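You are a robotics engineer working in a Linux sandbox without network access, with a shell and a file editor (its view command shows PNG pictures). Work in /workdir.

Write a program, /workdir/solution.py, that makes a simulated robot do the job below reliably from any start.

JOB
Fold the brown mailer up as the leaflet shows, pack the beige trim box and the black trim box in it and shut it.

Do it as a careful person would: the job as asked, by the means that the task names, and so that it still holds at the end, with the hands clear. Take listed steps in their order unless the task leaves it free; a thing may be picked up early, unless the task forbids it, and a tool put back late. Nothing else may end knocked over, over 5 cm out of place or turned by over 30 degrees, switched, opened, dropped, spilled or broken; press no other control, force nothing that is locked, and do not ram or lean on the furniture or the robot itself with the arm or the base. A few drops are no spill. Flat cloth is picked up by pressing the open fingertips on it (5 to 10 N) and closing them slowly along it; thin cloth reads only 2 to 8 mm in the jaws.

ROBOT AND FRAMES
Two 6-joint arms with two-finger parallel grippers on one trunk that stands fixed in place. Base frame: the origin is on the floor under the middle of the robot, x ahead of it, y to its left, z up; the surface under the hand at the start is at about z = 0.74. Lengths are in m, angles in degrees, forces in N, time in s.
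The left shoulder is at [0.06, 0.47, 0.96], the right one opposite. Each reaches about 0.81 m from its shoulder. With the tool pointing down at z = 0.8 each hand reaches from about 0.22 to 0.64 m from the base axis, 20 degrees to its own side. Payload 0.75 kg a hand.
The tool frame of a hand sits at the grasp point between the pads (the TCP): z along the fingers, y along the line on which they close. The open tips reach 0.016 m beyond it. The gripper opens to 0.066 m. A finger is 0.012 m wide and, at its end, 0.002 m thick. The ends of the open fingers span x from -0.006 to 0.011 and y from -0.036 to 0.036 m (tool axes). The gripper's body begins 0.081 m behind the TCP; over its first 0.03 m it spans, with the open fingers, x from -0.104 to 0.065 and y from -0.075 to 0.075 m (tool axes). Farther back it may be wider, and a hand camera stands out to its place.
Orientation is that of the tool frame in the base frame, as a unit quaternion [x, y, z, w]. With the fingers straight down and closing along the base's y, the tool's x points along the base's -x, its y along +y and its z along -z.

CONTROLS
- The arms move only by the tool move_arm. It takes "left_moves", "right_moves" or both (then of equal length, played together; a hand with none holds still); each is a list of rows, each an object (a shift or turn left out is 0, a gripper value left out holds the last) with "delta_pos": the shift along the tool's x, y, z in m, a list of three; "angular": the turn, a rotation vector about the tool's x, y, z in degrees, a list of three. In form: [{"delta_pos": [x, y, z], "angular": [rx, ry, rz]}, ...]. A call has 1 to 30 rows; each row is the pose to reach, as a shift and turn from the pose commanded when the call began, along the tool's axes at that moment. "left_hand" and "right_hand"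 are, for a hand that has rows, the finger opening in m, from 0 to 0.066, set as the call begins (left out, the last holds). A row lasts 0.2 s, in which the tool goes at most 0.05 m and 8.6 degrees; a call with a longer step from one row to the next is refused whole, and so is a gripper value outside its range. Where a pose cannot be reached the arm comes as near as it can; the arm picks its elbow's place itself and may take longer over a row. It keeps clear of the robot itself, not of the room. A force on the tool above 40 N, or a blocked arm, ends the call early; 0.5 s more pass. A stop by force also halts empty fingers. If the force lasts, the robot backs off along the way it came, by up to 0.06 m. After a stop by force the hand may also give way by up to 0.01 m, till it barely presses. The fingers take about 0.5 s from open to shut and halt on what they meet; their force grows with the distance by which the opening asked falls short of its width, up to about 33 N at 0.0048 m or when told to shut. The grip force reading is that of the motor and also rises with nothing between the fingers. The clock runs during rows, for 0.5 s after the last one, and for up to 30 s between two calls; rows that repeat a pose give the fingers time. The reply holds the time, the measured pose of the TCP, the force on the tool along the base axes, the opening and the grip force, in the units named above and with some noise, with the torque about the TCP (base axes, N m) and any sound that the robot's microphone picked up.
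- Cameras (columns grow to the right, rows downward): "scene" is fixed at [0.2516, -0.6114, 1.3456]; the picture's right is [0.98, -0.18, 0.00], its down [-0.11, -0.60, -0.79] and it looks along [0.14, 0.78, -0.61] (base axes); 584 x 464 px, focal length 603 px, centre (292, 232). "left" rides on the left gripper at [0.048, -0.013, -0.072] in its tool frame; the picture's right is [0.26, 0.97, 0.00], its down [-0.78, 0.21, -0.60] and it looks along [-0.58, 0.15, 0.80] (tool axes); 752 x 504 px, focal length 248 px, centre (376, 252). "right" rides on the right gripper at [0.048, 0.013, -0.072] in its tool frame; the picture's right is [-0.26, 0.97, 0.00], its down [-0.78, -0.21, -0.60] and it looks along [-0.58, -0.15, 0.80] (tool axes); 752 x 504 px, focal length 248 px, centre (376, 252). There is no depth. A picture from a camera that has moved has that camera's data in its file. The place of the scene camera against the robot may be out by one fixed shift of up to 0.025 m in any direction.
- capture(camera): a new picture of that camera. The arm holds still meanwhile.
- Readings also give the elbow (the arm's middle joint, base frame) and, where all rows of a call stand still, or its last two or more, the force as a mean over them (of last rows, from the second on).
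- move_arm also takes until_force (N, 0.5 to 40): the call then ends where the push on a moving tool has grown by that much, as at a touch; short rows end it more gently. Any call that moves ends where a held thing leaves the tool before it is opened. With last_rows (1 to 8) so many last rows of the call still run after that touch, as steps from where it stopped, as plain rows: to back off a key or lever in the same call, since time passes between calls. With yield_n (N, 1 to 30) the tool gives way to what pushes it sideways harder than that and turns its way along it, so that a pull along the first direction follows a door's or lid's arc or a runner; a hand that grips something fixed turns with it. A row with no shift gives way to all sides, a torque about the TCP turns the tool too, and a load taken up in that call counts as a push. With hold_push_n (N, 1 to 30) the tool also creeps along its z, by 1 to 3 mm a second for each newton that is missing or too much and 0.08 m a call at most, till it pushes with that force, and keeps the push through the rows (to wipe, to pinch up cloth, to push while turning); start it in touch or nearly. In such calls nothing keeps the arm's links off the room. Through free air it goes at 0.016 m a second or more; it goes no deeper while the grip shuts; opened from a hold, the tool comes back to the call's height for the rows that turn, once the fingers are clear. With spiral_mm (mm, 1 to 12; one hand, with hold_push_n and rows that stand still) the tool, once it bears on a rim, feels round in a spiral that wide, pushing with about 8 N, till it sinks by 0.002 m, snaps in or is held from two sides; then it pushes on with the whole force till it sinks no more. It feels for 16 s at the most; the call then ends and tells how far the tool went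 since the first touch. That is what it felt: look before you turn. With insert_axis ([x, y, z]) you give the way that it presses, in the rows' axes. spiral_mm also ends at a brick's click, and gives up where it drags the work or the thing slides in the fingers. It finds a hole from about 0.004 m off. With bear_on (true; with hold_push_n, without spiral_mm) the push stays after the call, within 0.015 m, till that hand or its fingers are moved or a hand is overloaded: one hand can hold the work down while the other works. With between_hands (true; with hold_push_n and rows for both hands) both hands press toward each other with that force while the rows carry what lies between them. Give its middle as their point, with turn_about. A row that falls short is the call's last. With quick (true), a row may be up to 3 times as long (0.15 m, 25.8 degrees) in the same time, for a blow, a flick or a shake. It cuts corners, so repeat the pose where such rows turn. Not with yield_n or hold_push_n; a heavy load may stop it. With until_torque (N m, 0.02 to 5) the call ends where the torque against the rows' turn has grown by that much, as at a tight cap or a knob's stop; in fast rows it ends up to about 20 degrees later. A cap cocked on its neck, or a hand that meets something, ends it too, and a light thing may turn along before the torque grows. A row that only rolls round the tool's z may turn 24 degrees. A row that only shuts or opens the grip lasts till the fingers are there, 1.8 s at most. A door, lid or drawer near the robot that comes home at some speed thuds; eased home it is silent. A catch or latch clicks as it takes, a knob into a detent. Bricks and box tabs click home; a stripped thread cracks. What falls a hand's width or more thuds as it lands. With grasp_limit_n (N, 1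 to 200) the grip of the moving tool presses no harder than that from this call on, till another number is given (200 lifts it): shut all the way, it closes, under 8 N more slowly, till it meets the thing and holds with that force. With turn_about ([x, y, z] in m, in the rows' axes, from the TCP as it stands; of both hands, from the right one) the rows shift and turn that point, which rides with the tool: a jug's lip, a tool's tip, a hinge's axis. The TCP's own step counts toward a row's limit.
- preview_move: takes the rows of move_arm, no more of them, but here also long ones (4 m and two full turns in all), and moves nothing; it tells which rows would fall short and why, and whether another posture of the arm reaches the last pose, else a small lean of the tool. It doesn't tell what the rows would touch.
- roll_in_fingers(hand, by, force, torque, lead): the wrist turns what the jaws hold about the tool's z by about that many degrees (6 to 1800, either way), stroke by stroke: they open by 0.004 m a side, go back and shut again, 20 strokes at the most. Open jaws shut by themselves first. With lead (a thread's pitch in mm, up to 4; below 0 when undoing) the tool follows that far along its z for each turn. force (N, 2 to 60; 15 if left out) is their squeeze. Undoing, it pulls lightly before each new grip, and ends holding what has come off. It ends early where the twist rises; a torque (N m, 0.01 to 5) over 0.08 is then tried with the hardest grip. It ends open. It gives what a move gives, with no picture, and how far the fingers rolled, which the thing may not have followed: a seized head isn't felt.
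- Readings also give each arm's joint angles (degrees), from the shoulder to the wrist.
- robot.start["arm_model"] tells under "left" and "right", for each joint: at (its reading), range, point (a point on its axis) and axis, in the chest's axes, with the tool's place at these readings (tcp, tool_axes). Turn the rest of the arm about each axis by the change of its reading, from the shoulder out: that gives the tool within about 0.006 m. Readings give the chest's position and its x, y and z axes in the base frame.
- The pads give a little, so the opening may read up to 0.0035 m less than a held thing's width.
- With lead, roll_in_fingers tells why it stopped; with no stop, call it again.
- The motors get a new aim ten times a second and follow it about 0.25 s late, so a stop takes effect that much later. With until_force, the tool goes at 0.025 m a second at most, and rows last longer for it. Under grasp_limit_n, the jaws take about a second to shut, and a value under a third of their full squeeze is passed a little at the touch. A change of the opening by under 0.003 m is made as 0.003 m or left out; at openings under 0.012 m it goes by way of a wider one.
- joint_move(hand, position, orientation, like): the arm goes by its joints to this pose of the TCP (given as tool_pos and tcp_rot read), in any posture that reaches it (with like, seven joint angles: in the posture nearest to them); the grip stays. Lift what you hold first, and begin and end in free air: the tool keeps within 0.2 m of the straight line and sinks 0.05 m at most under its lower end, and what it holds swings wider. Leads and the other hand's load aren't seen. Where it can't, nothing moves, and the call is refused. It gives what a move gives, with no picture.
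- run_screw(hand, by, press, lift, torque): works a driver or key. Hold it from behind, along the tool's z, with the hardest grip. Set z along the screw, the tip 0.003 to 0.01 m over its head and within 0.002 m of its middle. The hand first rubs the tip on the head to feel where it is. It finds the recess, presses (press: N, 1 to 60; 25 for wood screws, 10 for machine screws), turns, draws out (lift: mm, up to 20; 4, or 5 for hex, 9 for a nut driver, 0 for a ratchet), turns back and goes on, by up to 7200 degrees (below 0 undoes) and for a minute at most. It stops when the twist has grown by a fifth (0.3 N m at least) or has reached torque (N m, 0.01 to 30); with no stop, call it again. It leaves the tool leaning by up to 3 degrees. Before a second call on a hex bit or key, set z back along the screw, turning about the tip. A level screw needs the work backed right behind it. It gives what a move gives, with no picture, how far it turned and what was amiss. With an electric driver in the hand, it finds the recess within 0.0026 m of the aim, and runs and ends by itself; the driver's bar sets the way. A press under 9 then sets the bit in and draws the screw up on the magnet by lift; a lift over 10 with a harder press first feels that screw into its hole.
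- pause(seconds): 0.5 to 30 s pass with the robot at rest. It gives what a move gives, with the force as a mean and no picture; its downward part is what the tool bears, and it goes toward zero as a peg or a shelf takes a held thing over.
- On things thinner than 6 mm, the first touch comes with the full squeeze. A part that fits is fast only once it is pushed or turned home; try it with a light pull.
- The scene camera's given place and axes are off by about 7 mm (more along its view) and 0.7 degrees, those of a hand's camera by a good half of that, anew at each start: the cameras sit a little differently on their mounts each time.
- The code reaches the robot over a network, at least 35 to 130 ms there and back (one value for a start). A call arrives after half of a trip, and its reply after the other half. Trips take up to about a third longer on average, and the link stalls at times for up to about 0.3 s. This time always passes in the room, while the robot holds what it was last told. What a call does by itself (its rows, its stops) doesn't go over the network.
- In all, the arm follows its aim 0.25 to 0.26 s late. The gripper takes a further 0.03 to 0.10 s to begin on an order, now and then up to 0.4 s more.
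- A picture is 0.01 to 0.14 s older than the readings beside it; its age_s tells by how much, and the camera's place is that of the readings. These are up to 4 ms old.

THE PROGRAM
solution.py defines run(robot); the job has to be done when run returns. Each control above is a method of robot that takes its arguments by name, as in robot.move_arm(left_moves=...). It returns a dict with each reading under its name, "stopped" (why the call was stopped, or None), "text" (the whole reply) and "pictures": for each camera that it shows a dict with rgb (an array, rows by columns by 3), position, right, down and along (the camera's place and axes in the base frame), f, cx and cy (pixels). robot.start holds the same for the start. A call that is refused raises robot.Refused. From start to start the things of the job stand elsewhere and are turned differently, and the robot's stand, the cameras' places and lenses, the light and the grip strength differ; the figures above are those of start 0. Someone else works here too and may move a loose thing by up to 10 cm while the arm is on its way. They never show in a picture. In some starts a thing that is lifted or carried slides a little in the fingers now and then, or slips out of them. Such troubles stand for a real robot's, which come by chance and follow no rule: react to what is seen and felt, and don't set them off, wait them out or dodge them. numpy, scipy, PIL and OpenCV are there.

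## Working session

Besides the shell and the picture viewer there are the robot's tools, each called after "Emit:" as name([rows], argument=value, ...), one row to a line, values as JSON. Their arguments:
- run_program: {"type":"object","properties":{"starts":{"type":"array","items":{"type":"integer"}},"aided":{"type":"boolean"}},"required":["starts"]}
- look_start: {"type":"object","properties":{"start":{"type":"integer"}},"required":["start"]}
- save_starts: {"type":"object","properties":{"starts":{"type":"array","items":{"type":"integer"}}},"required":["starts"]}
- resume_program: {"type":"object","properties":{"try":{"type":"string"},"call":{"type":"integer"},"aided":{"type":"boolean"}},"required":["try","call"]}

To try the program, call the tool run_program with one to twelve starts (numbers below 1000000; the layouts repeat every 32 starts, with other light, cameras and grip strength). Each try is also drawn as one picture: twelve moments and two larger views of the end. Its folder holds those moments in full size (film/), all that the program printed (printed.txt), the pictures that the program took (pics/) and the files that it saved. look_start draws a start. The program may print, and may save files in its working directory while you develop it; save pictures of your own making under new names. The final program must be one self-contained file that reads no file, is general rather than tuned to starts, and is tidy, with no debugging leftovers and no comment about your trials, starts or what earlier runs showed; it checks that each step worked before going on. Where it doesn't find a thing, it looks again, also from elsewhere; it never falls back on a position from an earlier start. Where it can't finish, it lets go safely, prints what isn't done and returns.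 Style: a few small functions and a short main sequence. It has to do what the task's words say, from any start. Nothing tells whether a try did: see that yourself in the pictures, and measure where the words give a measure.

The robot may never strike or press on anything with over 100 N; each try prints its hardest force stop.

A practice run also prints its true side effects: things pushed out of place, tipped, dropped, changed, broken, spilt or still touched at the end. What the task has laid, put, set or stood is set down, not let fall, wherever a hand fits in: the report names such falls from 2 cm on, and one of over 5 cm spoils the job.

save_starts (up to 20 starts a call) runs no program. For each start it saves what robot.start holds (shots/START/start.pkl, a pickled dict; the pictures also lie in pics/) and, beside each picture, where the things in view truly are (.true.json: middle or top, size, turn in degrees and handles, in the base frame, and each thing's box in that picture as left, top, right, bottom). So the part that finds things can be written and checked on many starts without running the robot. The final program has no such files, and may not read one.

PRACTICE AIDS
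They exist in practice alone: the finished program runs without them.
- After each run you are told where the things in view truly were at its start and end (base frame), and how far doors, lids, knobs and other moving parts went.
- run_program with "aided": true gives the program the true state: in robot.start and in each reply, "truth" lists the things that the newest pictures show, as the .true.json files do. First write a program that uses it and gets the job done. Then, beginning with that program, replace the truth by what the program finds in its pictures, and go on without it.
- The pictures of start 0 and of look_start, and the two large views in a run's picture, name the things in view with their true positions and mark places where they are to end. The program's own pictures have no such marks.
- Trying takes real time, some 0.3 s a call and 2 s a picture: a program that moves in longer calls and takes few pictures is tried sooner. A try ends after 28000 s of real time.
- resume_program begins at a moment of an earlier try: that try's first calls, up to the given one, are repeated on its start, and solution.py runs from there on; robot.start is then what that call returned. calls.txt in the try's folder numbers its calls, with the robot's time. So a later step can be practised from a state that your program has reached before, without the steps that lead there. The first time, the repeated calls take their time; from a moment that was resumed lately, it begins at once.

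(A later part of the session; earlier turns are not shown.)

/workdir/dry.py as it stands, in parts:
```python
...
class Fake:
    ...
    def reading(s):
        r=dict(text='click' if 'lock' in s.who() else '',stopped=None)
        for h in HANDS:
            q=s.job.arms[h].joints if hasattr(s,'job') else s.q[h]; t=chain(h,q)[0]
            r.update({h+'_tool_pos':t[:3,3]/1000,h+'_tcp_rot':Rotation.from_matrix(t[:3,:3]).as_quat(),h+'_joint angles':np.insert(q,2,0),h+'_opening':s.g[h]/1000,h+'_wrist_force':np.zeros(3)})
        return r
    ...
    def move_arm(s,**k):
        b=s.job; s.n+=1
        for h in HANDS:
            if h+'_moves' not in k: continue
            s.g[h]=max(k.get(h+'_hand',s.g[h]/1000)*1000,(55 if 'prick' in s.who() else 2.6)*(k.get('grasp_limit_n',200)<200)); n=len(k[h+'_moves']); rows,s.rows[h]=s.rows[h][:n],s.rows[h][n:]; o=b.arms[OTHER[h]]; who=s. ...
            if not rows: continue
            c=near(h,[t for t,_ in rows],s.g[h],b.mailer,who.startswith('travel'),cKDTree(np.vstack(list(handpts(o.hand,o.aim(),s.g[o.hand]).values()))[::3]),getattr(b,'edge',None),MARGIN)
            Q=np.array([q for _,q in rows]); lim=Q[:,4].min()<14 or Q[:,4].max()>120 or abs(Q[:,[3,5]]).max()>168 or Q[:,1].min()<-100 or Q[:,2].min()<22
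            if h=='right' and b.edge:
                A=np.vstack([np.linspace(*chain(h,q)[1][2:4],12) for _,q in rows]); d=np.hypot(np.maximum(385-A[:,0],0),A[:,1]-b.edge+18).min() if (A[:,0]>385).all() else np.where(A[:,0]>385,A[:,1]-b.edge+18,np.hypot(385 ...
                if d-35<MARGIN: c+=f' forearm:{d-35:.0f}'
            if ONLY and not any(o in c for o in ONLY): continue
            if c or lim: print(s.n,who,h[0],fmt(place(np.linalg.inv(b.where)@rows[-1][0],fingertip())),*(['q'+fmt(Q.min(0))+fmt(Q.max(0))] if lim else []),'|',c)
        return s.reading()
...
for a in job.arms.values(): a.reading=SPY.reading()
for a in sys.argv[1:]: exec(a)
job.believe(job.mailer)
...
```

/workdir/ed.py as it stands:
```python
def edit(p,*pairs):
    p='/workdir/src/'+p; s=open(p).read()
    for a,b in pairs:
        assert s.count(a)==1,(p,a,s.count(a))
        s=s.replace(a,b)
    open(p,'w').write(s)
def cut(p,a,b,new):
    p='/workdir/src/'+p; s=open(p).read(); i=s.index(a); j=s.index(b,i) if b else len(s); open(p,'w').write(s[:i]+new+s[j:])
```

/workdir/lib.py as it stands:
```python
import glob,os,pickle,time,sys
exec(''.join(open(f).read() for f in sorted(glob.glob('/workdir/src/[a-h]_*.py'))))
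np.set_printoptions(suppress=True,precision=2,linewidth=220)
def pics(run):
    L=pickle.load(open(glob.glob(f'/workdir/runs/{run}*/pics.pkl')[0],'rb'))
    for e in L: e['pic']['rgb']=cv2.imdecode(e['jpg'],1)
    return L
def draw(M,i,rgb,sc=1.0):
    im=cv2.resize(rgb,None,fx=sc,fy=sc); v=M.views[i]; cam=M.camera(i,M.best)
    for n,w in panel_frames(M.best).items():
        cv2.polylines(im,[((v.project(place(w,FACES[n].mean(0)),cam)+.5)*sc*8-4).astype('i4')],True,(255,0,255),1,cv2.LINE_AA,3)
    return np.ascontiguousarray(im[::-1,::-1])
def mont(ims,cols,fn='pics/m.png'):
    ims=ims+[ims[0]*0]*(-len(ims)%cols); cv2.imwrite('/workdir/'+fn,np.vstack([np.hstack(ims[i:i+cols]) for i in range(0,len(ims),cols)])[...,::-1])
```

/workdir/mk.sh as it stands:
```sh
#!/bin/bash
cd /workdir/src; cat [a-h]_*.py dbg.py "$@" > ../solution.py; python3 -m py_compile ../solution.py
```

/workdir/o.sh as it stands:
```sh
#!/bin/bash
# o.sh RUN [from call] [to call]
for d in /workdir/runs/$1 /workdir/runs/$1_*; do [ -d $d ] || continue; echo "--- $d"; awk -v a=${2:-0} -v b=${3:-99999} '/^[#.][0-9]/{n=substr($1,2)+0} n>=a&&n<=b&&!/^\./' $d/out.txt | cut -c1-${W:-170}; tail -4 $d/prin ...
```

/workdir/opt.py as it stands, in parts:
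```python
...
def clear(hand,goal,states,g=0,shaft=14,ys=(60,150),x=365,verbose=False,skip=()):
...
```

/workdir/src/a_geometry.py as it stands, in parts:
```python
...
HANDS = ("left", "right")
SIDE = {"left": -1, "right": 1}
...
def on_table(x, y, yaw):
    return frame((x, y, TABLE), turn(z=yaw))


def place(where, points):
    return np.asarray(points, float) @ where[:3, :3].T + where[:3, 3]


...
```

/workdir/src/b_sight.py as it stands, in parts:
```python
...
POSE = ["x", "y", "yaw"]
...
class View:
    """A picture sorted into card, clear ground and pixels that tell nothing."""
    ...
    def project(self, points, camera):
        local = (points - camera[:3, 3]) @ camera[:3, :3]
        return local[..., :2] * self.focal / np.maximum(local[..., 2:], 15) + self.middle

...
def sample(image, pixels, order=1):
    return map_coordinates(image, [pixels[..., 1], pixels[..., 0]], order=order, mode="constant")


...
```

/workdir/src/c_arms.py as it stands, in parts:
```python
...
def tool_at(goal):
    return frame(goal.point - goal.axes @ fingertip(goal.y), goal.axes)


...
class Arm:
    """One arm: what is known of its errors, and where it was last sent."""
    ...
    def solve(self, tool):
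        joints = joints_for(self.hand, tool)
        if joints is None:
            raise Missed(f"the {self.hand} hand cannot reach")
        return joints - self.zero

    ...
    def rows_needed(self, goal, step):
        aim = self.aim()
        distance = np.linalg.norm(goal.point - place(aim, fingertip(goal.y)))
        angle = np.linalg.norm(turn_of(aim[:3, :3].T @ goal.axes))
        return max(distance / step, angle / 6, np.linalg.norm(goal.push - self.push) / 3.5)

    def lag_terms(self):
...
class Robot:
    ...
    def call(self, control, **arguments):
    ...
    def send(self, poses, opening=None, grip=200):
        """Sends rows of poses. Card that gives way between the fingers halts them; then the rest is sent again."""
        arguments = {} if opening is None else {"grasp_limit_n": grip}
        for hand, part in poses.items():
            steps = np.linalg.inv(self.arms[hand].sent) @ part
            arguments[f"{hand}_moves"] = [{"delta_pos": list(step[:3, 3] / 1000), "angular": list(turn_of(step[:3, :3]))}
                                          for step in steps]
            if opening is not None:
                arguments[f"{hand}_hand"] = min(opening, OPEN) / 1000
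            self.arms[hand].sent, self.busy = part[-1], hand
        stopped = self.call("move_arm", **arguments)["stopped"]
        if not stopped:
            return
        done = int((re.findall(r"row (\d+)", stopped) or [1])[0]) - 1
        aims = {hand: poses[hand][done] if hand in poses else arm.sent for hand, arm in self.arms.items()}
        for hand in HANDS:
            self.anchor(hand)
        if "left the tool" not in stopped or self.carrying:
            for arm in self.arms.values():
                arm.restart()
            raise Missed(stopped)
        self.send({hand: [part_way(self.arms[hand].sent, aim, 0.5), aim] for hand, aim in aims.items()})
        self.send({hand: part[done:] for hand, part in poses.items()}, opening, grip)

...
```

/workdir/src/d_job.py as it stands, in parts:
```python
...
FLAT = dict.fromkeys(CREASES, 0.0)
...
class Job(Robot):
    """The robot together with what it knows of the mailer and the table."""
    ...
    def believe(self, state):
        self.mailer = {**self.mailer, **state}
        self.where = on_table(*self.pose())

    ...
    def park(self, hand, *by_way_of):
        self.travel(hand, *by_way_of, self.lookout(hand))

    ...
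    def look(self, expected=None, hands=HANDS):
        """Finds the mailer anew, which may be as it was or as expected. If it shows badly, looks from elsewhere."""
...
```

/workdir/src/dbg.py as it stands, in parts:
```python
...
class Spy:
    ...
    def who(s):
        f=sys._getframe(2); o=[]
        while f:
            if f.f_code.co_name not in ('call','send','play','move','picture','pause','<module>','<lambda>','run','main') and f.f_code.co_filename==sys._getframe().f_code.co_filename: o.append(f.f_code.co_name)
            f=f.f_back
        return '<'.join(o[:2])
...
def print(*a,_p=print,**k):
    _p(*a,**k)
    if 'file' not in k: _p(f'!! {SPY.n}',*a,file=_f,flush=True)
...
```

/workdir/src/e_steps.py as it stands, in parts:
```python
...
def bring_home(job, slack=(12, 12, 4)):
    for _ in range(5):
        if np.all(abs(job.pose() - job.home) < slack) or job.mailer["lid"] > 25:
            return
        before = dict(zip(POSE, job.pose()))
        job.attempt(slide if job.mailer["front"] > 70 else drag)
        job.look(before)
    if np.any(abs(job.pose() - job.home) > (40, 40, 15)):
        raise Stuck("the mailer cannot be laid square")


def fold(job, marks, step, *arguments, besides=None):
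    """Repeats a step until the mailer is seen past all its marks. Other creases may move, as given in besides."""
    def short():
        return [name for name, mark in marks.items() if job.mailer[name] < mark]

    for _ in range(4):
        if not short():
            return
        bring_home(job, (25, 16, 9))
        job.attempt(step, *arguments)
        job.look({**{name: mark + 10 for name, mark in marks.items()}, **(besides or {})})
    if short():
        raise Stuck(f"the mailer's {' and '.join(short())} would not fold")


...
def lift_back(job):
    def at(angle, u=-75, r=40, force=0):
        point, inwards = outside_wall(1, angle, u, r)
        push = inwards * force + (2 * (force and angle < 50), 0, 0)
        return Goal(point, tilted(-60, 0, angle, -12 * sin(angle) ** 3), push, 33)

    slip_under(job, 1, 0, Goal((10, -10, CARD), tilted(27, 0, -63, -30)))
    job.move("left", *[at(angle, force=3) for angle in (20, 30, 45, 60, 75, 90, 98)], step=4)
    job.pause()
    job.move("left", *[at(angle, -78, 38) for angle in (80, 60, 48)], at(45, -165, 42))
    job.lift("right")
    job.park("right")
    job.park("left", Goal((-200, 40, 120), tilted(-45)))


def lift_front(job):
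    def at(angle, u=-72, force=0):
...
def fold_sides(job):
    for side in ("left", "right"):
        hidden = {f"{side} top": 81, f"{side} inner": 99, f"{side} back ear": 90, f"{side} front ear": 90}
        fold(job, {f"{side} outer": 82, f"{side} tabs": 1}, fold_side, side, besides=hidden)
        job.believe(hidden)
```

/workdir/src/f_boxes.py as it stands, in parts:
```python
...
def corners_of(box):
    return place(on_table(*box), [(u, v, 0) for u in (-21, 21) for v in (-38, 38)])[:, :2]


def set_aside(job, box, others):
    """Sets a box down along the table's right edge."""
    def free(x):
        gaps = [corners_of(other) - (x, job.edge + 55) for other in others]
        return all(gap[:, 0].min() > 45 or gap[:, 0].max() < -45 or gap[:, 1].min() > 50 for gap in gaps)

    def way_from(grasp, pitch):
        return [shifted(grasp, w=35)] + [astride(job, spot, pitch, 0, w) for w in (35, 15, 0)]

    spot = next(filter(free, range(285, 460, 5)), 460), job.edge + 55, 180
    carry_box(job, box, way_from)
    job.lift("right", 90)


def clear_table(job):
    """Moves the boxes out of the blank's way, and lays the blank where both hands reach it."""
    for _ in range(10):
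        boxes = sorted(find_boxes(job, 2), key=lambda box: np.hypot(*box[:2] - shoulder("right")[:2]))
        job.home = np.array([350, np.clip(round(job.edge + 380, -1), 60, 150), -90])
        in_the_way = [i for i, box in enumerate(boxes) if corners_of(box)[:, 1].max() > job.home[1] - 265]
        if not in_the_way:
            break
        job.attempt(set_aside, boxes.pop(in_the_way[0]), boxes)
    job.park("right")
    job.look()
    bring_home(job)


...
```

```bash
cd /workdir; W=200 ./o.sh 114_start8 240 325; W=200 ./o.sh 114_start2 282 335 | grep -v "^fold\|^pack"
```

```text
--- /workdir/runs/114_start8
#240 look 2 0.98 0s (355 101 -91) err (0 0 0)
== 240 innerL=16 >> lift_back 
== 240  >> prick_up -1 133.5 81
#243 bear_on<prick_up l (-88 82 4) e(1 1 3) F(0 -1 9) y=100
#244 bear_on<prick_up l (-88 82 4) e(0 1 0) F(2 3 19) 
#246 prick_up<attempt l (-72 82 4) e(2 1 -1) F(-5 -4 19) g56.0 bearL=46
#247 pause bearL=43 g52.6
#248 prick_up<attempt l (-74 82 8) e(0 1 1) F(-2 -1 -4) y=96 bearL=19
#249 prick_up<attempt l (-76 82 50) e(-2 1 0) F(6 9 -3) 
#254 look 2 0.98 0s (355 97 -91) err (1 0 0)
#260 bear_on<press r (8 -10 5) e(-2 0 4) F(10 -5 7) x=360
#261 bear_on<press r (7 -10 5) e(-3 0 0) F(-11 4 23) 
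#263 slip_under<lift_back l (-111 94 4) e(-1 -1 -1) F(-2 -8 4) 
#264 slip_under<lift_back l (-84 100 4) e(-10 4 -3) F(-9 -2 -6) bearL=30 back=6
#265 lift_back<attempt l (-82 58 42) e(-7 9 0) F(0 7 2) bearL=21 back=88 lid=-3
#267 lift_back<attempt l (-165 87 30) e(0 2 -1) F(1 5 -5) back=40
#274 look 2 0.95 0s (356 96 -92) err (1 0 1)
== 274 y=95 bearL=21 back=40 >> lift_front 
== 274  >> prick_up -1 133.5 -81
#277 bear_on<prick_up l (-88 -82 4) e(0 -1 3) F(-6 -4 13) 
#278 bear_on<prick_up l (-88 -82 4) e(1 -1 0) F(2 2 21) 
#280 prick_up<attempt l (-72 -82 3) e(2 -1 -1) F(-4 -4 21) g57.2 fearL=48
#282 prick_up<attempt l (-72 -81 7) e(1 0 0) F(2 0 -4) y=92 fearL=21
#283 prick_up<attempt l (-72 -80 50) e(1 1 0) F(6 4 -3) 
#288 look 2 0.95 0s (357 93 -91) err (0 0 0)
#292 bear_on<press r (45 20 3) e(0 0 1) F(3 -2 4) 
#293 bear_on<press r (45 21 2) e(0 1 -1) F(-5 3 25) 
#295 slip_under<lift_front l (-111 -95 5) e(-1 0 0) F(-2 -4 4) 
#296 slip_under<lift_front l (-80 -97 4) e(-6 -1 -3) F(-12 -4 -6) x=358 y=90 yaw=-89 fearL=32 back=39 front=7
#297 lift_front<attempt l (-83 -68 21) e(-11 -10 -13) F(-11 -12 -1) x=372 y=87 yaw=-94 fearL=42 front=32 outerR=3 tilt=2
#298 pause front=34
#299 lift_front<attempt l (-166 -88 22) e(-1 1 -1) F(1 4 -6) x=369 y=85 yaw=-92 fearL=23 front=15 outerR=1 tilt=0
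#306 look 2 0.94 0s (365 86 -92) err (0 0 0)
== 306 x=369 y=85 fearL=23 front=15 >> lift_front 
#310 bear_on<press r (44 21 4) e(-1 1 2) F(8 -7 5) 
#311 bear_on<press r (44 21 3) e(-1 1 -1) F(-6 4 23) 
#314 slip_under<lift_front l (-110 -95 4) e(0 0 -1) F(-3 -4 5) 
#315 slip_under<lift_front l (-75 -97 5) e(-1 -1 -2) F(-7 -2 -6) fearL=33 front=18
#316 lift_front<attempt l (-76 -63 28) e(-4 -5 -6) F(-8 -11 2) x=375 yaw=-94 fearL=28 front=78
#318 lift_front<attempt l (-164 -88 24) e(1 1 1) F(1 5 -5) fearL=23 front=40
#319 lift<lift_front r (48 25 102) e(1 1 2) F(0 0 -5) y=83 lid=-1
#325 look 2 0.93 0s (370 84 -94) err (0 0 0)
== 325 x=374 yaw=-94 front=40 >> drag 
fold_side: row 1 steps farther than a row can; nothing moved
slide: row 1 steps farther than a row can; nothing moved
STOPPED Stuck("the mailer's left outer and left tabs would not fold")
--- /workdir/runs/114_start2
#282 look 2 0.89 1s (350 56 -89) err (1 0 0)
== 282 bearL=22 back=40 >> lift_front 
== 282  >> prick_up -1 133.5 -81
#286 bear_on<prick_up l (-86 -80 3) e(2 1 2) F(-2 -1 6) 
#287 bear_on<prick_up l (-87 -81 3) e(1 0 0) F(3 1 17) g64.9 
#289 prick_up<attempt l (-71 -81 2) e(3 0 -1) F(-6 -1 21) g57.4 fearL=47
#290 pause fearL=46 g55.0
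#291 prick_up<attempt l (-73 -80 6) e(1 1 1) F(2 1 -5) y=57 fearL=21
#292 prick_up<attempt l (-74 -78 48) e(-1 3 0) F(7 4 -3) 
#297 look 2 0.90 0s (350 54 -88) err (-1 0 0)
#303 bear_on<press r (45 21 3) e(0 1 2) F(6 -6 5) 
#304 bear_on<press r (45 21 3) e(0 1 0) F(-6 4 23) 
#306 slip_under<lift_front l (-110 -95 5) e(0 0 0) F(-3 -3 5)  | rail/innerL:2
#307 slip_under<lift_front l (-78 -99 2) e(-4 -3 -5) F(-9 -3 -8) y=55 yaw=-86 front=7 fearL=31
#308 lift_front<attempt l (-81 -64 24) e(-9 -6 -10) F(-10 -10 1) x=357 y=53 yaw=-91 front=56 fearL=42
#309 pause front=58
#310 lift_front<attempt l (-165 -88 22) e(0 1 -1) F(2 1 -6) front=28 fearL=22
#311 lift<lift_front r (51 29 103) e(0 1 3) F(-1 0 -4) y=51
#317 look 2 0.90 0s (358 48 -92) err (-1 0 -1)
== 317 x=356 y=51 yaw=-91 front=28 fearL=22 >> lift_front 
#322 bear_on<press r (44 20 4) e(-1 0 2) F(0 0 5) 
#323 bear_on<press r (45 20 3) e(0 0 -1) F(2 -1 23) x=355 back=39
#325 slip_under<lift_front l (-110 -94 6) e(0 1 1) F(-3 -3 4)  | rail/innerL:0
#326 slip_under<lift_front l (-72 -97 9) e(2 -1 2) F(-3 -2 -5) fearL=34
#327 lift_front<attempt l (-74 -61 31) e(-2 -2 -3) F(-6 -11 3) front=93 fearL=22
#329 lift_front<attempt l (-167 -90 23) e(-2 -1 0) F(1 4 -5) front=49
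set_aside: stopped in row 1 (right hand): the held thing left the tool; the commanded pose is now the measured one
set_aside: stopped in row 9 (right hand): the held thing left the tool; the commanded pose is now the measured one
done
```

```bash
cd /workdir; python3 - <<'E'
from lib import *
ims=[]
for r in ('114_start2','114_start6'):
    for e in pics(r):
        if 'look_inside' in e['who']:
            print(r,e['n'],[np.round([*np.array(b['centre'])*1000,b['yaw']]) for b in e['boxes']],[round(e['true'][k]) for k in POSE])
            ims.append(np.ascontiguousarray(e['pic']['rgb'][60:440,150:600]))
mont(ims,3)
E
```

```text
114_start2 597 [array([ 357., -277.,  750.,   90.]), array([374.,  63., 753.,   0.])] [369, 39, -89]
114_start2 624 [array([ 374.,   18.,  753., -178.]), array([375.,  68., 753.,   0.])] [370, 41, -89]
114_start6 512 [array([ 253., -267.,  750.,  -90.]), array([ 347., -326.,  750.,  -89.])] [367, 26, -90]
114_start6 542 [array([373.,  53., 753.,   2.]), array([ 347., -326.,  750.,  -89.])] [367, 26, -90]
114_start6 572 [array([374.,  58., 753.,   1.]), array([374.,   5., 753.,   0.])] [368, 29, -90]
```

View /workdir/pics/m.png

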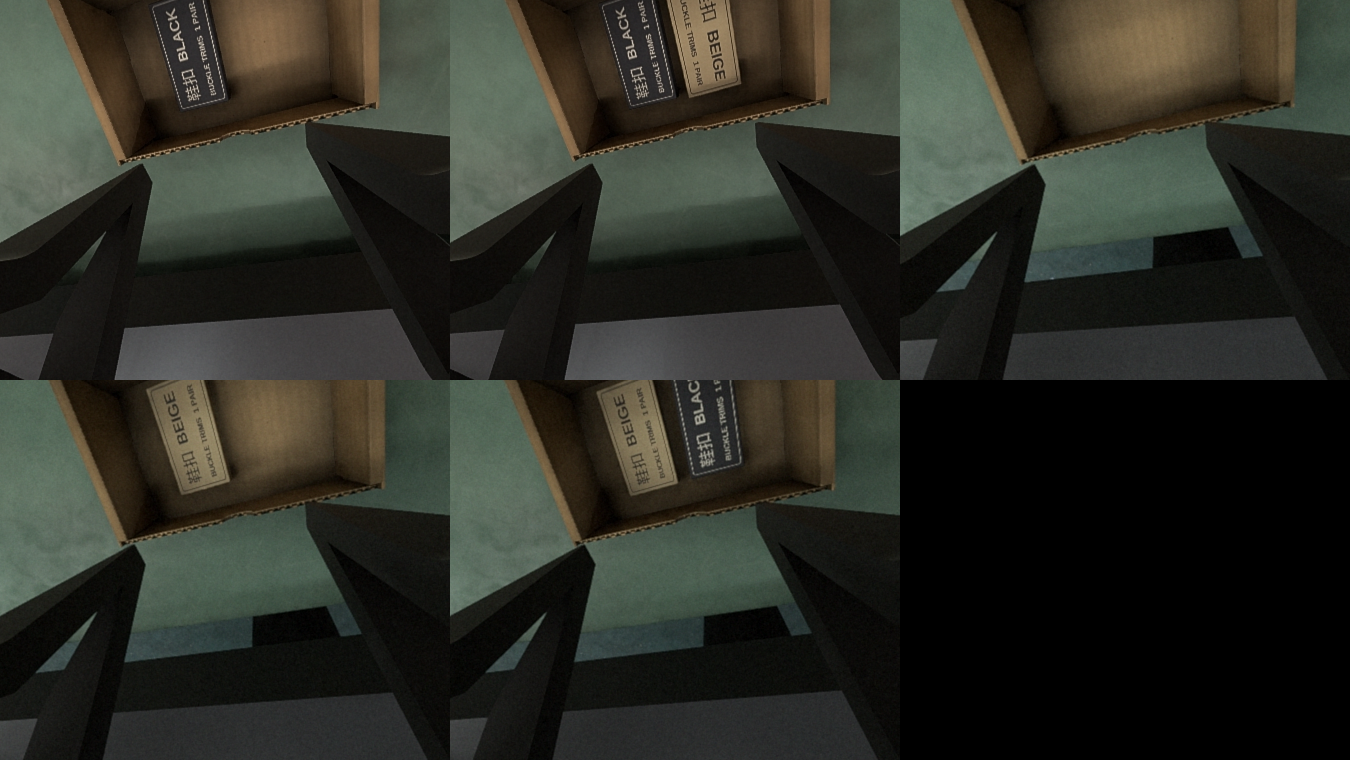

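```bash
cd /workdir; grep -nE "grasp_box|carry_box|set_aside|pack_box|boxes|plan" runs/114_start2/out.txt | cut -d: -f2- | cut -c1-190 | head -60; grep -vE "^\s*$" runs/114_start2/printed.txt | tail -8
```

```text
#92 boxes edge -337.0 (556 -159 147) (432 -143 158) true (553 -153 750 59 0) (429 -139 750 -111 0)
== 92  >> set_aside  
#92 plan 25 (432 -143 158) 13 0
.93 travel<grasp_box r (217 131 74) e(1 1 -1) 
.96 reach<grasp_box r (218 129 34) e(2 0 1) F(0 1 2) 
.97 reach<grasp_box r (215 129 35) e(-1 0 2) F(6 -10 2) 
.98 reach<grasp_box r (214 128 33) e(-2 -1 0) F(5 -9 2) 
.99 reach<grasp_box r (217 129 33) e(1 0 0) F(-3 6 -2) 
#100 grasp_box<carry_box r (218 128 10) e(1 -1 -2) F(2 -4 3) 
#101 grasp_box<carry_box r (218 128 5) e(1 -1 0) F(1 -2 3) 
.102 jaws<grasp_box r (218 129 3) e(2 0 -2) F(-1 1 4) g41.4 
#103 carry_box<set_aside r (217 130 41) e(1 1 1) F(-3 5 -5) g36.7 
#104 carry_box<set_aside r (216 132 44) e(-100 178 4) F(-2 6 0) g18.9 stopped in row 1 (right hand): the held thing left the tool; the commanded pose is now the measured one 
!! 106 set_aside: stopped in row 1 (right hand): the held thing left the tool; the commanded pose is now the measured one
#118 boxes edge -337.0 (556 -158 147) (436 -141 157) true (553 -153 750 59 0) (432 -138 750 -110 0)
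== 118  >> set_aside  
#118 plan 24 (436 -141 157) 13 0
.119 travel<grasp_box r (215 135 76) e(-1 1 1) 
.122 reach<grasp_box r (217 132 33) e(1 1 0) F(-1 0 3) 
#123 grasp_box<carry_box r (215 131 12) e(-1 1 0) F(0 2 2) 
#124 grasp_box<carry_box r (215 131 6) e(-1 0 1) F(1 0 3) 
.125 jaws<grasp_box r (216 128 3) e(0 -2 -2) F(-2 4 5) g41.1 
#126 carry_box<set_aside r (215 130 41) e(-1 0 1) F(-2 3 -4) g41.1 
#127 carry_box<set_aside r (311 -34 41) e(-6 12 1) F(-1 2 0) g19.6 stopped in row 9 (right hand): the held thing left the tool; the commanded pose is now the measured one 
!! 129 set_aside: stopped in row 9 (right hand): the held thing left the tool; the commanded pose is now the measured one
#141 boxes edge -337.0 (554 -158 150) (349 -220 -6) true (553 -153 750 59 0) (349 -218 750 -96 0)
== 141  >> set_aside  
#141 plan 24 (349 -220 174) 13 0
.142 travel<grasp_box r (269 35 77) e(-2 4 2) 
.145 reach<grasp_box r (273 31 33) e(0 0 0) F(0 2 3) 
#146 grasp_box<carry_box r (275 28 12) e(1 -3 0) F(3 -3 4) 
#147 grasp_box<carry_box r (275 27 4) e(2 -3 -1) F(3 -5 2) 
.148 jaws<grasp_box r (275 29 4) e(1 -1 -1) F(1 -2 2) g41.1 
#149 carry_box<set_aside r (275 31 41) e(1 0 1) F(-1 -1 -5) g41.1 
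#150 carry_box<set_aside r (316 -45 40) e(0 1 0) F(-3 5 -4) g41.1 
.151 reach<carry_box r (317 -47 20) e(0 -1 0) F(0 1 3) g41.1 
#152 carry_box<set_aside r (318 -48 4) e(2 -2 -1) F(0 -1 3) g41.1 
.153 jaws<carry_box r (317 -47 3) e(1 -1 -2) F(0 1 1) g48.2 
#154 carry_box<set_aside r (316 -46 41) e(-1 0 1) F(-1 0 -4) g48.2 
.155 lift<set_aside r (315 -44 90) e(-1 2 0) F(0 0 -4) g48.2 
#161 boxes edge -337.0 (556 -158 149) (284 -284 0) true (553 -153 750 59 0) (285 -279 750 -89 0)
== 161  >> set_aside  
#161 plan -100 (556 -158 149) 13 0
#166 pull_box<carry_box r (257 178 21) e(2 1 1) F(-4 11 -1) 
.168 lift<set_aside r (258 176 91) e(0 -1 1) F(0 1 -5) 
#174 boxes edge -337.0 (487 -170 148) (285 -284 4) true (485 -166 750 59 0) (285 -279 750 -89 0)
== 174  >> set_aside  
#174 plan 25 (487 -170 148) 13 0
.175 travel<grasp_box r (257 178 75) e(0 1 0) 
.178 reach<grasp_box r (256 176 33) e(-1 0 0) F(1 -2 3) 
#179 grasp_box<carry_box r (258 175 12) e(1 -1 0) F(1 -2 3) 
#180 grasp_box<carry_box r (258 174 4) e(1 -2 -1) F(2 -4 3) 
.181 jaws<grasp_box r (259 175 3) e(2 0 -2) F(0 4 3) g41.4 
#182 carry_box<set_aside r (259 176 41) e(2 0 1) F(-2 2 -5) g41.4 
#183 carry_box<set_aside r (332 19 41) e(-2 -3 1) F(-3 7 -5) g41.4 
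.184 reach<carry_box r (332 19 20) e(-2 -3 0) F(0 0 4) g41.4 
.185 reach<carry_box r (333 23 21) e(0 1 1) F(2 -5 2) g41.4 
#186 carry_box<set_aside r (334 23 6) e(1 1 1) F(-1 1 3) g41.4 
.187 jaws<carry_box r (335 24 6) e(2 2 1) F(0 1 3) g48.4 
#188 carry_box<set_aside r (334 22 41) e(1 0 1) F(1 -1 -6) g48.4 
set_aside: stopped in row 1 (right hand): the held thing left the tool; the commanded pose is now the measured one
set_aside: stopped in row 9 (right hand): the held thing left the tool; the commanded pose is now the measured one
done
```

```bash
cd /workdir; cat > t16.py <<'E'
from lib import *
ims=[]
for r in sys.argv[1:]:
    for e in pics(r):
        if 'look_inside' in e['who'] or 'packed' in e['who']:
            v=View(e['pic'],e['camera']); b=e['belief']; W=on_table(*[b[k] for k in POSE])
            U,V=np.meshgrid(np.arange(-90,91),np.arange(65,-66,-1)); P=place(W,np.dstack([U,V,U*0+23]))
            px=v.project(P,v.camera); sh=sample(v.shade,px)
            rgb=np.dstack([sample(e['pic']['rgb'][...,i],px) for i in range(3)])
            t=abs(cv2.GaussianBlur(sh,(0,0),0.6)-cv2.medianBlur(sh,5))
            t2=cv2.morphologyEx(cv2.GaussianBlur(sh,(0,0),0.5),cv2.MORPH_GRADIENT,np.ones((3,3)))
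            print(px.min((0,1)),px.max((0,1)),np.percentile(t2[25:105,110:150],[50,90,99]),np.percentile(t2[35:95,50:75],[10,50,90]))
            ims+=[cv2.resize(x,None,fx=1.5,fy=1.5) for x in (rgb,np.dstack([np.uint8(np.clip(t2*600,0,255))]*3))]
mont(ims,4)
E
python3 t16.py 114_start2 114_start6
```

```text
[227.97 -56.54] [505.49 220.74] [0.05 0.11 0.17] [0.03 0.31 0.84]
[236.03 -55.61] [508.99 218.01] [0.12 0.55 1.04] [0.04 0.45 0.85]
[230.28 -71.47] [516.65 219.84] [0.05 0.09 0.16] [0.02 0.04 0.08]
[228.26 -60.21] [509.03 222.25] [0.05 0.1  0.16] [0.02 0.14 0.39]
[237.29 -53.48] [512.76 222.08] [0.14 0.7  0.92] [0.02 0.16 0.36]
```

View /workdir/pics/m.png

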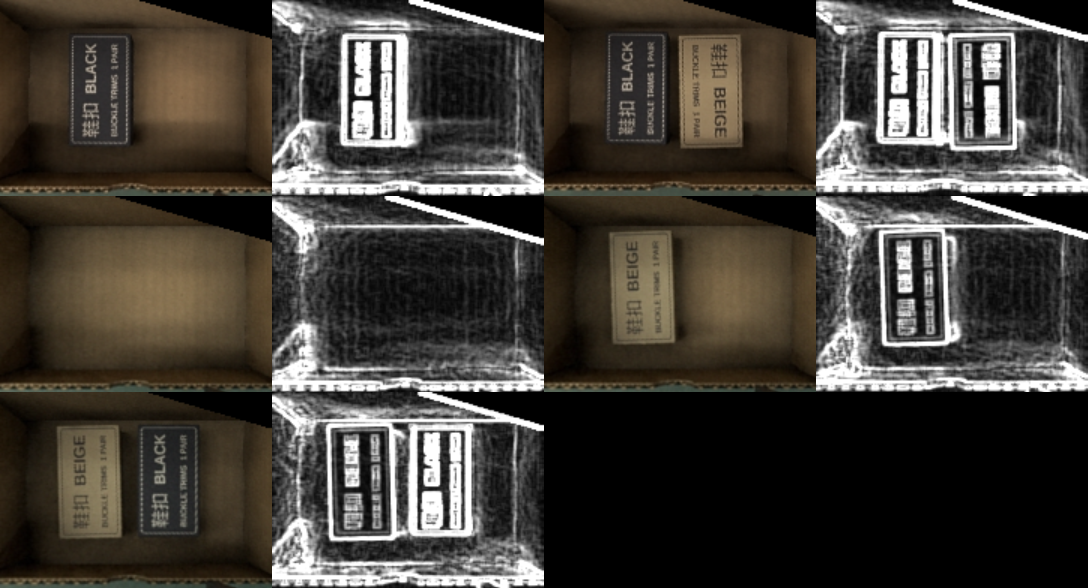

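```bash
cd /workdir; grep -l "out of reach" runs/*/out.txt | tail -20; grep -h "out of reach" runs/{09,10,11}*/out.txt | cut -c1-90,150-330 | tail; grep -h "left the tool" runs/{10,11}*/out.txt | awk '{print $2}' | sort | uniq -c; grep -E "^!!|^==" runs/114_start1/out.txt | cut -c1-120
```

```text
runs/009_start18/out.txt
runs/010_start18/out.txt
runs/011_start18/out.txt
runs/024_start18/out.txt
runs/027_start18/out.txt
runs/029_start18/out.txt
runs/030_start18/out.txt
runs/031_start18/out.txt
runs/034_start18/out.txt
runs/038_start18/out.txt
runs/073_start18/out.txt
runs/077_start18/out.txt
runs/087_start30/out.txt
runs/114_start8/out.txt
#493 roll_side<fold_side l (-89 -5 32) e(0 0 3) F(-4 -2 3) g29.8 q(-31 9 81)(-31 9 81) lef2 (row 2: the arm can't take that pose from this posture; short by 0.007 m and 2.0 degrees) 
#494 roll_side<fold_side l (-89 -6 31) e(0 -1 11) F(-4 -4 4) g35.9 left hand out of reach,n't take that pose from this posture; short by 0.005 m and 4.0 degrees) innerL=40
#583 roll_side<fold_side l (-89 -7 31) e(0 -2 2) F(-3 -1 2) g32.4 q(-35 4 -40)(86 11 87) lw 3 (row 3: the arm can't take that pose from this posture; short by 0.008 m and 2.0 degrees) topL=79 innerL=65
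#584 roll_side<fold_side l (-91 -8 30) e(-2 -3 10) F(-2 -3 0) g35.6 left hand out of reachan't take that pose from this posture; short by 0.005 m and 4.0 degrees) topL=77 innerL=63
#679 roll_side<fold_side l (-90 -3 30) e(-1 2 1) F(-4 -1 -0) g30.2 q(-28 5 -37)(80 12 77) ow 3 (row 3: the arm can't take that pose from this posture; short by 0.006 m and 2.0 degrees) topL=81 innerL=66
#680 roll_side<fold_side l (-93 -2 29) e(-4 3 9) F(-3 -3 1) g27.6 left hand out of reach, 't take that pose from this posture; short by 0.005 m and 4.0 degrees) yaw=-92 bearL=91 innerL=70 fearL=91
      1 106
      1 129
      1 Missed('stopped
      3 carry_box<set_aside
      3 lock_side
      1 lock_side<fold_side
      1 roll_side
      3 roll_side<fold_side
      1 shut_lid
== 0 x=408 y=197 yaw=-64 >> STAGE come to the table
== 4  >> STAGE find the mailer
== 84  >> STAGE make room
== 90  >> set_aside  
== 115  >> drag 
== 133 x=363 y=148 yaw=-86 >> drag 
== 150 x=360 y=151 >> STAGE raise the front and back walls
== 150  >> prick_up 1 217.5 0
!! 150 prick_up: the left hand cannot reach
== 158  >> prick_up 1 217.5 0
!! 158 prick_up: the left hand cannot reach
== 166  >> prick_up 1 217.5 0
!! 166 prick_up: the left hand cannot reach
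== 174  >> prick_up 1 217.5 0
!! 174 prick_up: the left hand cannot reach
!! 182 STOPPED Stuck("the mailer's right inner would not fold")
== 182  >> end
```

```bash
cd /workdir; cp -r src src_bak3; python3 - <<'E'
from ed import *
edit('c_arms.py',
('''        return max(distance / step, angle / 6, np.linalg.norm(goal.push - self.push) / 3.5)
''','''        swing = abs(self.solve(tool_at(goal)) - self.joints).max()
        return max(distance / step, angle / 6, min(swing, 120) / 8, np.linalg.norm(goal.push - self.push) / 3.5)
'''),
('''        stopped = self.call("move_arm", **arguments)["stopped"]
''','''        reply = self.call("move_arm", **arguments)
        stopped = reply["stopped"] or ("out of reach" in reply["text"] and "a pose was out of reach")
'''))
edit('e_steps.py',
('''    for side in ("left", "right"):
        hidden = {''','''    for side, home in (("right", (355, min(job.home[1], 135), -81)), ("left", (378, 35, -101))):
        job.home = np.array(home)
        bring_home(job, (14, 14, 4))
        hidden = {'''),
('''    for _ in range(4):
        if not short():''','''    for _ in range(5):
        if not short():'''))
edit('f_boxes.py',
('''        job.home = np.array([350, np.clip(round(job.edge + 380, -1), 60, 150), -90])
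        in_the_way = [i for i, box in enumerate(boxes) if corners_of(box)[:, 1].max() > job.home[1] - 265]
''','''        y = max(job.edge + 370, 60)
        in_the_way = [i for i, box in enumerate(boxes) if corners_of(box)[:, 1].max() > y - 265]
'''),
('''    job.park("right")
    job.look()
    bring_home(job)
''','''    job.park("right")
    job.look()
    job.home = np.array([345, y if y < 105 else 178, -90])  # in between, neither hand can tip up the right flap
    bring_home(job)
'''),
('''(x, job.edge + 55) for''','''(x, job.edge + 50) for'''),
('''460), job.edge + 55, 180''','''460), job.edge + 50, 180'''))
E
echo > src/x1.py; ./mk.sh x1.py
for p in "345,178,-90" "370,162,-81" "320,194,-99" "345,95,-90" "357,107,-86" "330,45,-95"; do echo "## $p"; python3 dry.py "H=[$p]; job.edge=-230 if H[1]>150 else -280; job.home=np.array(H); job.mailer.update(x=H[0],y=H[1],yaw=H[2]); RUN=[raise_walls,fold_ears]; MARGIN=12; ONLY=()" 2>&1 | grep -E "q\(|Missed|Stuck|reach$|trunk|rack|forearm|hand:" | cut -c1-150 | head -12; done
```

```text
## 345,178,-90
2 travel<park r (238 -70 230) | rack:-8 forearm:-382
73 fold_front<attempt l (-30 -19 28) | trunk:-2
98 fold_ear<fold_two_ears r (50 42 24) q(43 48 62 60 8 -67)(59 59 86 116 46 -5) | rail/wingR:7 rail/innerR:6
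99 fold_ear<fold_two_ears r (137 27 55) q(52 40 76 80 10 -52)(58 54 94 106 19 -7) | rail/wingR:9 rail/innerR:6
102 reach<fold_ear r (120 -85 33) | trunk:6
124 reach<fold_ear l (-120 -85 33) | trunk:6
## 370,162,-81
2 travel<park r (208 -104 230) | rack:-8 forearm:-383
prick_up: the left hand cannot reach
54 lift_front<attempt l (-146 -91 50) | trunk:12
64 fold_front<attempt l (-30 -19 28) | trunk:5
88 travel<fold_ear r (121 92 50) q(38 7 17 13 39 -59)(56 78 104 52 72 3) |  forearm:-12
89 reach<fold_ear r (117 88 19) q(39 79 16 48 70 -47)(39 81 18 48 71 -47) |  forearm:-4
90 fold_ear<fold_two_ears r (50 42 24) | rail/wingR:7 rail/innerR:6 forearm:-0
116 reach<fold_ear l (-120 -85 33) | trunk:1
117 fold_ear<fold_two_ears l (-50 -42 42) | trunk:7
## 320,194,-99
2 travel<park r (260 -20 230) | rack:-8 forearm:-380
4 reach<prick_up l (189 0 9) | hand:12
5 bear_on<prick_up l (189 0 0) | hand:11
45 bear_on<prick_up l (-105 -81 0) | trunk:12
46 bear_on<prick_up l (-105 -81 0) | trunk:12
48 prick_up<attempt l (-100 -81 17) | trunk:2
49 prick_up<attempt l (-100 -81 19) | trunk:2
50 prick_up<attempt l (-105 -81 45) | trunk:3
70 reach<fold_front l (-42 -122 50) | trunk:9
71 fold_front<attempt l (-30 -19 28) | trunk:-2
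99 fold_ear<fold_two_ears r (62 27 26) q(49 46 80 74 4 -89)(64 51 92 131 31 -19) | rail/innerR:6
100 fold_ear<fold_two_ears r (50 42 24) q(64 51 78 -175 3 -131)(66 54 81 179 8 -29) | rail/wingR:7
## 345,95,-90
2 travel<park r (210 -70 230) | rack:-8 forearm:-303
71 fold_front<attempt l (-30 -19 28) | trunk:-2
94 travel<fold_ear r (121 92 50) |  forearm:10
100 reach<fold_ear r (120 -85 33) | trunk:6
122 reach<fold_ear l (-120 -85 33) | trunk:6
## 357,107,-86
2 travel<park r (205 -84 230) | rack:-8 forearm:-328
71 fold_front<attempt l (-30 -19 28) | trunk:-1
94 travel<fold_ear r (121 92 50) |  forearm:7
122 reach<fold_ear l (-120 -85 33) | trunk:4
123 fold_ear<fold_two_ears l (-50 -42 42) | trunk:10
## 330,45,-95
2 travel<park r (215 -51 230) | rack:-8 forearm:-28
48 prick_up<attempt l (-100 -81 17) | trunk:9
49 prick_up<attempt l (-100 -81 19) | trunk:9
50 prick_up<attempt l (-105 -81 45) | trunk:10
60 lift_front<attempt l (-51 -58 59) | rail/innerL:12 trunk:12
71 fold_front<attempt l (-30 -19 28) | trunk:-2
94 travel<fold_ear r (121 92 50) | rack:-8 forearm:-10
95 reach<fold_ear r (117 88 19) | rack:6 forearm:-6
96 fold_ear<fold_two_ears r (50 42 24) | rail/wingR:7 rack:5 rail/innerR:6 forearm:-1
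100 reach<fold_ear r (120 -85 33) | trunk:-8
101 fold_ear<fold_two_ears r (50 -42 42) q(52 25 104 38 14 40)(59 32 127 121 21 121) | trunk:-8 rail/wingR:11
102 fold_ear<fold_two_ears r (137 -27 63) q(50 20 105 43 14 40)(58 32 129 120 19 117) | rail/wingR:11
```

```bash
cd /workdir; cat > dry2.py <<'E'
# table of least q5 / least q3 for each step against the mailer's pose
import sys
s=open('/workdir/dry.py').read(); argv=sys.argv[1:]; sys.argv=sys.argv[:1]
exec(s[:s.index('for a in sys.argv')])
Q=[]
def mv(s,**k):
    for h in HANDS:
        if h+'_moves' in k:
            s.g[h]=max(k.get(h+'_hand',s.g[h]/1000)*1000,(55 if 'prick' in s.who() else 2.6)*(k.get('grasp_limit_n',200)<200)); Q.extend(q for _,q in s.rows[h]); s.rows[h]=[]
    return s.reading()
Fake.move_arm=mv; Job.look=lambda s,*a,**k:None; Job.picture=lambda s,h:None; Arm.learn=lambda s:None
W=dict(front=85,back=86); E={f'{s} {w} ear':95 for s in SIDE for w in ('front','back')}; S={f'{s} {w}':90 for s in SIDE for w in ('outer','top','inner')}
STEPS=dict(prickR=({},prick_up,1,217.5,0,22,13,38),prickL=({},prick_up,-1,217.5,0,22,13,38),prickB=({},prick_up,-1,133.5,81,16,8,38),prickF=({},prick_up,-1,133.5,-81,16,8,38),liftB=({'back':11},lift_back),liftF=({'front':11},lift_front),
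 foldF=({'front':40},fold_front),foldB=({'back':40},fold_back),earsR=(W,fold_two_ears,'right'),earsL=(W,fold_two_ears,'left'),stand=({**W,**E},stand_back),sideR=({**W,**E},fold_side,'right'),sideL=({**W,**E},fold_side,'left'),
 wingR=({**W,**E,**S},fold_wing,'right'),wingL=({**W,**E,**S},fold_wing,'left'),tuck=({**W,**E,**S},fold_tuck),lid=({**W,**E,**S,'tuck':55},shut_lid))
names=argv[0].split(',') if argv[0]!='all' else list(STEPS)
print(' '*14,*[f'{n:>7}' for n in names])
for p in eval(argv[1]):
    row=[]
    for n in names:
        st,f,*a=STEPS[n]; job.believe({**FLAT,**st,**dict(zip(POSE,p))})
        for h in HANDS: job.park(h)
        Q.clear()
        try: f(job,*a); q=np.array(Q); row.append(f'{q[:,4].min():.0f}/{q[:,2].min():.0f}'+'!'*int(abs(q[:,[3,5]]).max()>170 or q[:,4].max()>122))
        except Missed as e: row.append('X')
    print(f'{str(p):14}'.replace(', ',' ').ljust(14),*[f'{r:>7}' for r in row])
E
python3 dry2.py prickR,prickL,prickB,prickF,liftB,liftF,foldF,foldB,earsR,earsL,stand,sideR,sideL "[(350,y,a) for y in (45,60,90,120,140,160,180) for a in (-99,-90,-81)]"
```

```text
                prickR  prickL  prickB  prickF   liftB   liftF   foldF   foldB   earsR   earsL   stand   sideR   sideL
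(350 45 -99)     38/66   39/88   45/35   36/85   24/83   26/88   22/88   17/25  12/102   15/88   15/56    9/81  14/103
(350 45 -90)     38/64   35/90   45/41   35/81   22/84   33/83   16/83   26/59   20/91  22/101   22/76   16/85  10/102
(350 45 -81)     38/61   32/91   45/46   35/76   23/84   32/77    9/77   22/78   16/76  16/100   30/92   16/87   6/100
(350 60 -99)     37/60   38/91   47/44   34/89   26/79   28/84   23/84   17/32   11/98   16/90   16/58    9/77   13/99
(350 60 -90)     37/58   34/93   47/48   34/85   25/80   34/79   16/79   26/61   20/88   23/98   23/78   17/80   10/98
(350 60 -81)     37/55   31/95   46/53   34/81   25/80   33/73    9/73   23/80   16/73   16/96   31/93   16/83    5/96
(350 90 -99)     36/47   36/97   51/57   32/97   31/69   31/76   23/76   17/40  10/91!   18/92   18/62   10/66   11/92
(350 90 -90)     36/44   32/99   47/60   31/93   29/71   36/71   17/71   26/64   19/83   24/91   24/80   18/70    8/91
(350 90 -81)     36/40  29/101   43/63   31/89   30/70   36/64   10/64   24/82   18/67   18/89   32/89   18/73    4/89
(350 120 -99)    36/22  34/103   48/67  29/104   36/58   35/67   24/67   18/45   9/83!   21/83   21/65   10/53    8/83
(350 120 -90)        X  30/105   45/69  28/100   35/59   36/61   18/61   27/67   16/77   26/83   27/82   19/59    6/83
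(350 120 -81)        X  27/107   41/72   28/97   35/59   36/52   12/52   26/84   20/59   19/81   34/81   20/62    3/81
(350 140 -99)    32/37  33/107   47/72  28/108   36/48   36/59   25/59   19/45   8/77!   24/77   24/66   11/41    7/77
(350 140 -90)        X  29/109   43/74  27/105   36/50   36/53   19/53   27/69   13/73   27/77   29/77   20/49    5/77
(350 140 -81)        X  26/110   40/77  26/102   36/50   36/43   13/43   27/83   20/53   20/75   35/75   22/54    2/75
(350 160 -99)    32/50  33/110   45/77  26/112   37/45   37/51   26/51   20/45   7/70!   27/71   27/66   11/20    6/71
(350 160 -90)    28/38  29/112   42/79  25/109   37/43   37/43   21/43   29/70   11/68   28/71   31/71   21/35    4/71
(350 160 -81)    23/23  25/114   39/81  24/106   37/44   37/45   15/45   29/78   18/46   21/69   37/69   23/42    2/69
(350 180 -99)    31/59  32/113   44/82  25/116   33/46   37/45   27/45   22/44   4/63!   30/63   30/63       X    5/63
(350 180 -90)    27/50  28/115   41/83  24/113   34/45   37/45   22/45   30/69    8/62   29/63   34/63       X    3/63
(350 180 -81)    23/41  24/117   38/85  23/110   33/45   37/47   16/47   30/73   18/36   23/61   37/61   25/23    1/61
```

```bash
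cd /workdir; python3 dry2.py prickR,prickL "[(x,y,a) for x in (352,) for y in (60,109,153,177) for a in (-98,-90)]"; python3 dry2.py sideR "[(x,y,a) for x in (338,369) for y in (46,104,154) for a in (-85,-77)]" | paste - - ; python3 dry2.py sideL "[(x,y,a) for x in (360,392) for y in (21,49) for a in (-105,-97)]" | paste - -;  python3 dry2.py wingR,wingL,tuck,lid "[(372,y,a) for y in (20,50,100,145,160) for a in (-97,-90,-83)]"
for p in "338,46,-85" "355,60,-77" "341,140,-77"; do echo "## $p"; python3 dry.py "H=[$p]; job.edge=min(H[1]-360,-230) if H[1]>100 else -330; job.home=np.array(H); job.mailer.update(x=H[0],y=H[1],yaw=H[2],front=85,back=86); RUN=[lambda j:fold_side(j,'right')]; MARGIN=15; ONLY=('trunk','rack','forearm','hand')" 2>&1 | tail -n +2| cut -c1-150 | head -12; done; for p in "360,21,-105" "364,49,-97"; do echo "## $p"; python3 dry.py "H=[$p]; job.edge=-230; job.home=np.array(H); job.mailer.update(x=H[0],y=H[1],yaw=H[2],front=85,back=86); RUN=[lambda j:fold_side(j,'left')]; MARGIN=15; ONLY=('trunk','rack','forearm','hand')" 2>&1 | tail -n +2| cut -c1-150 | head -12; done
```

```text
                prickR  prickL
(352 60 -98)     37/60   37/91
(352 60 -90)     37/58   34/93
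(352 109 -98)    36/33  35/101
(352 109 -90)    36/29  31/103
(352 153 -98)    32/44  33/109
(352 153 -90)    28/32  29/110
(352 177 -98)    31/56  32/112
(352 177 -90)    27/48  28/114
                 sideR	(338 46 -85)     18/87
(338 46 -77)     11/89	(338 104 -85)    21/69
(338 104 -77)    15/71	(338 154 -85)    24/46
(338 154 -77)    19/50	(369 46 -85)     21/83
(369 46 -77)     14/85	(369 104 -85)    23/64
(369 104 -77)    17/66	(369 154 -85)    26/39
(369 154 -77)    21/43	
                 sideL	(360 21 -105)   11/103
(360 21 -97)    16/102	(360 49 -105)   13/100
(360 49 -97)    14/100	(392 21 -105)    15/97
(392 21 -97)     19/97	(392 49 -105)    16/96
(392 49 -97)     17/96	
                 wingR   wingL    tuck     lid
(372 20 -97)     34/74   40/77   28/33   29/25
(372 20 -90)     40/81   40/73   35/44   33/35
(372 20 -83)     40/71   37/65   40/52   37/41
(372 50 -97)     32/80   38/73   25/46   26/44
(372 50 -90)     38/78   38/66   32/54   30/49
(372 50 -83)     38/66   38/57   38/61   34/53
(372 100 -97)    29/79   37/59   20/61   21/61
(372 100 -90)    37/67   37/50   27/67   24/64
(372 100 -83)    37/53   37/36   34/72   28/68
(372 145 -97)    27/68   37/41   16/70   17/72
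(372 145 -90)    36/54   37/19   23/75   20/75
(372 145 -83)    37/34       X   30/77   23/77
(372 160 -97)    27/64   38/31   14/72   16/75
(372 160 -90)    36/49       X   21/77   18/77
(372 160 -83)    38/20       X   28/73   22/73
## 338,46,-85
9 travel<raise_side r (234 -5 60) | rack:-3
10 reach<raise_side r (232 -5 5) | rack:-2
11 raise_side<fold_side r (215 -5 4) | rack:5
## 355,60,-77
9 travel<raise_side r (234 -5 60) | rack:12 forearm:5
10 reach<raise_side r (232 -5 5) | rack:13 forearm:5
11 raise_side<fold_side r (215 -5 4) |  forearm:11
## 341,140,-77
6 hold_front<fold_side l (-32 -58 44) | trunk:8
8 hold_front<fold_side l (-32 -58 43) | trunk:8
9 travel<raise_side r (234 -5 60) | rack:-8 forearm:-14
10 reach<raise_side r (232 -5 5) | rack:-7 forearm:-15
11 raise_side<fold_side r (215 -5 4) | rack:-0 forearm:-10
12 raise_side<fold_side r (100 -5 55) | rack:13 forearm:1
33 relax<let_go l (-32 -58 43) | trunk:8
35 let_go<fold_side l (-67 -58 103) | trunk:14
## 360,21,-105
3 travel<hold_front r (165 -55 188) | rack:5
36 travel<park r (191 -34 210) | rack:11
37 travel<park r (221 -13 230) | rack:5
## 364,49,-97
3 travel<hold_front r (157 -66 180) | rack:0
36 travel<park r (197 -52 216) | rack:0
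37 travel<park r (217 -44 230) | rack:14
```

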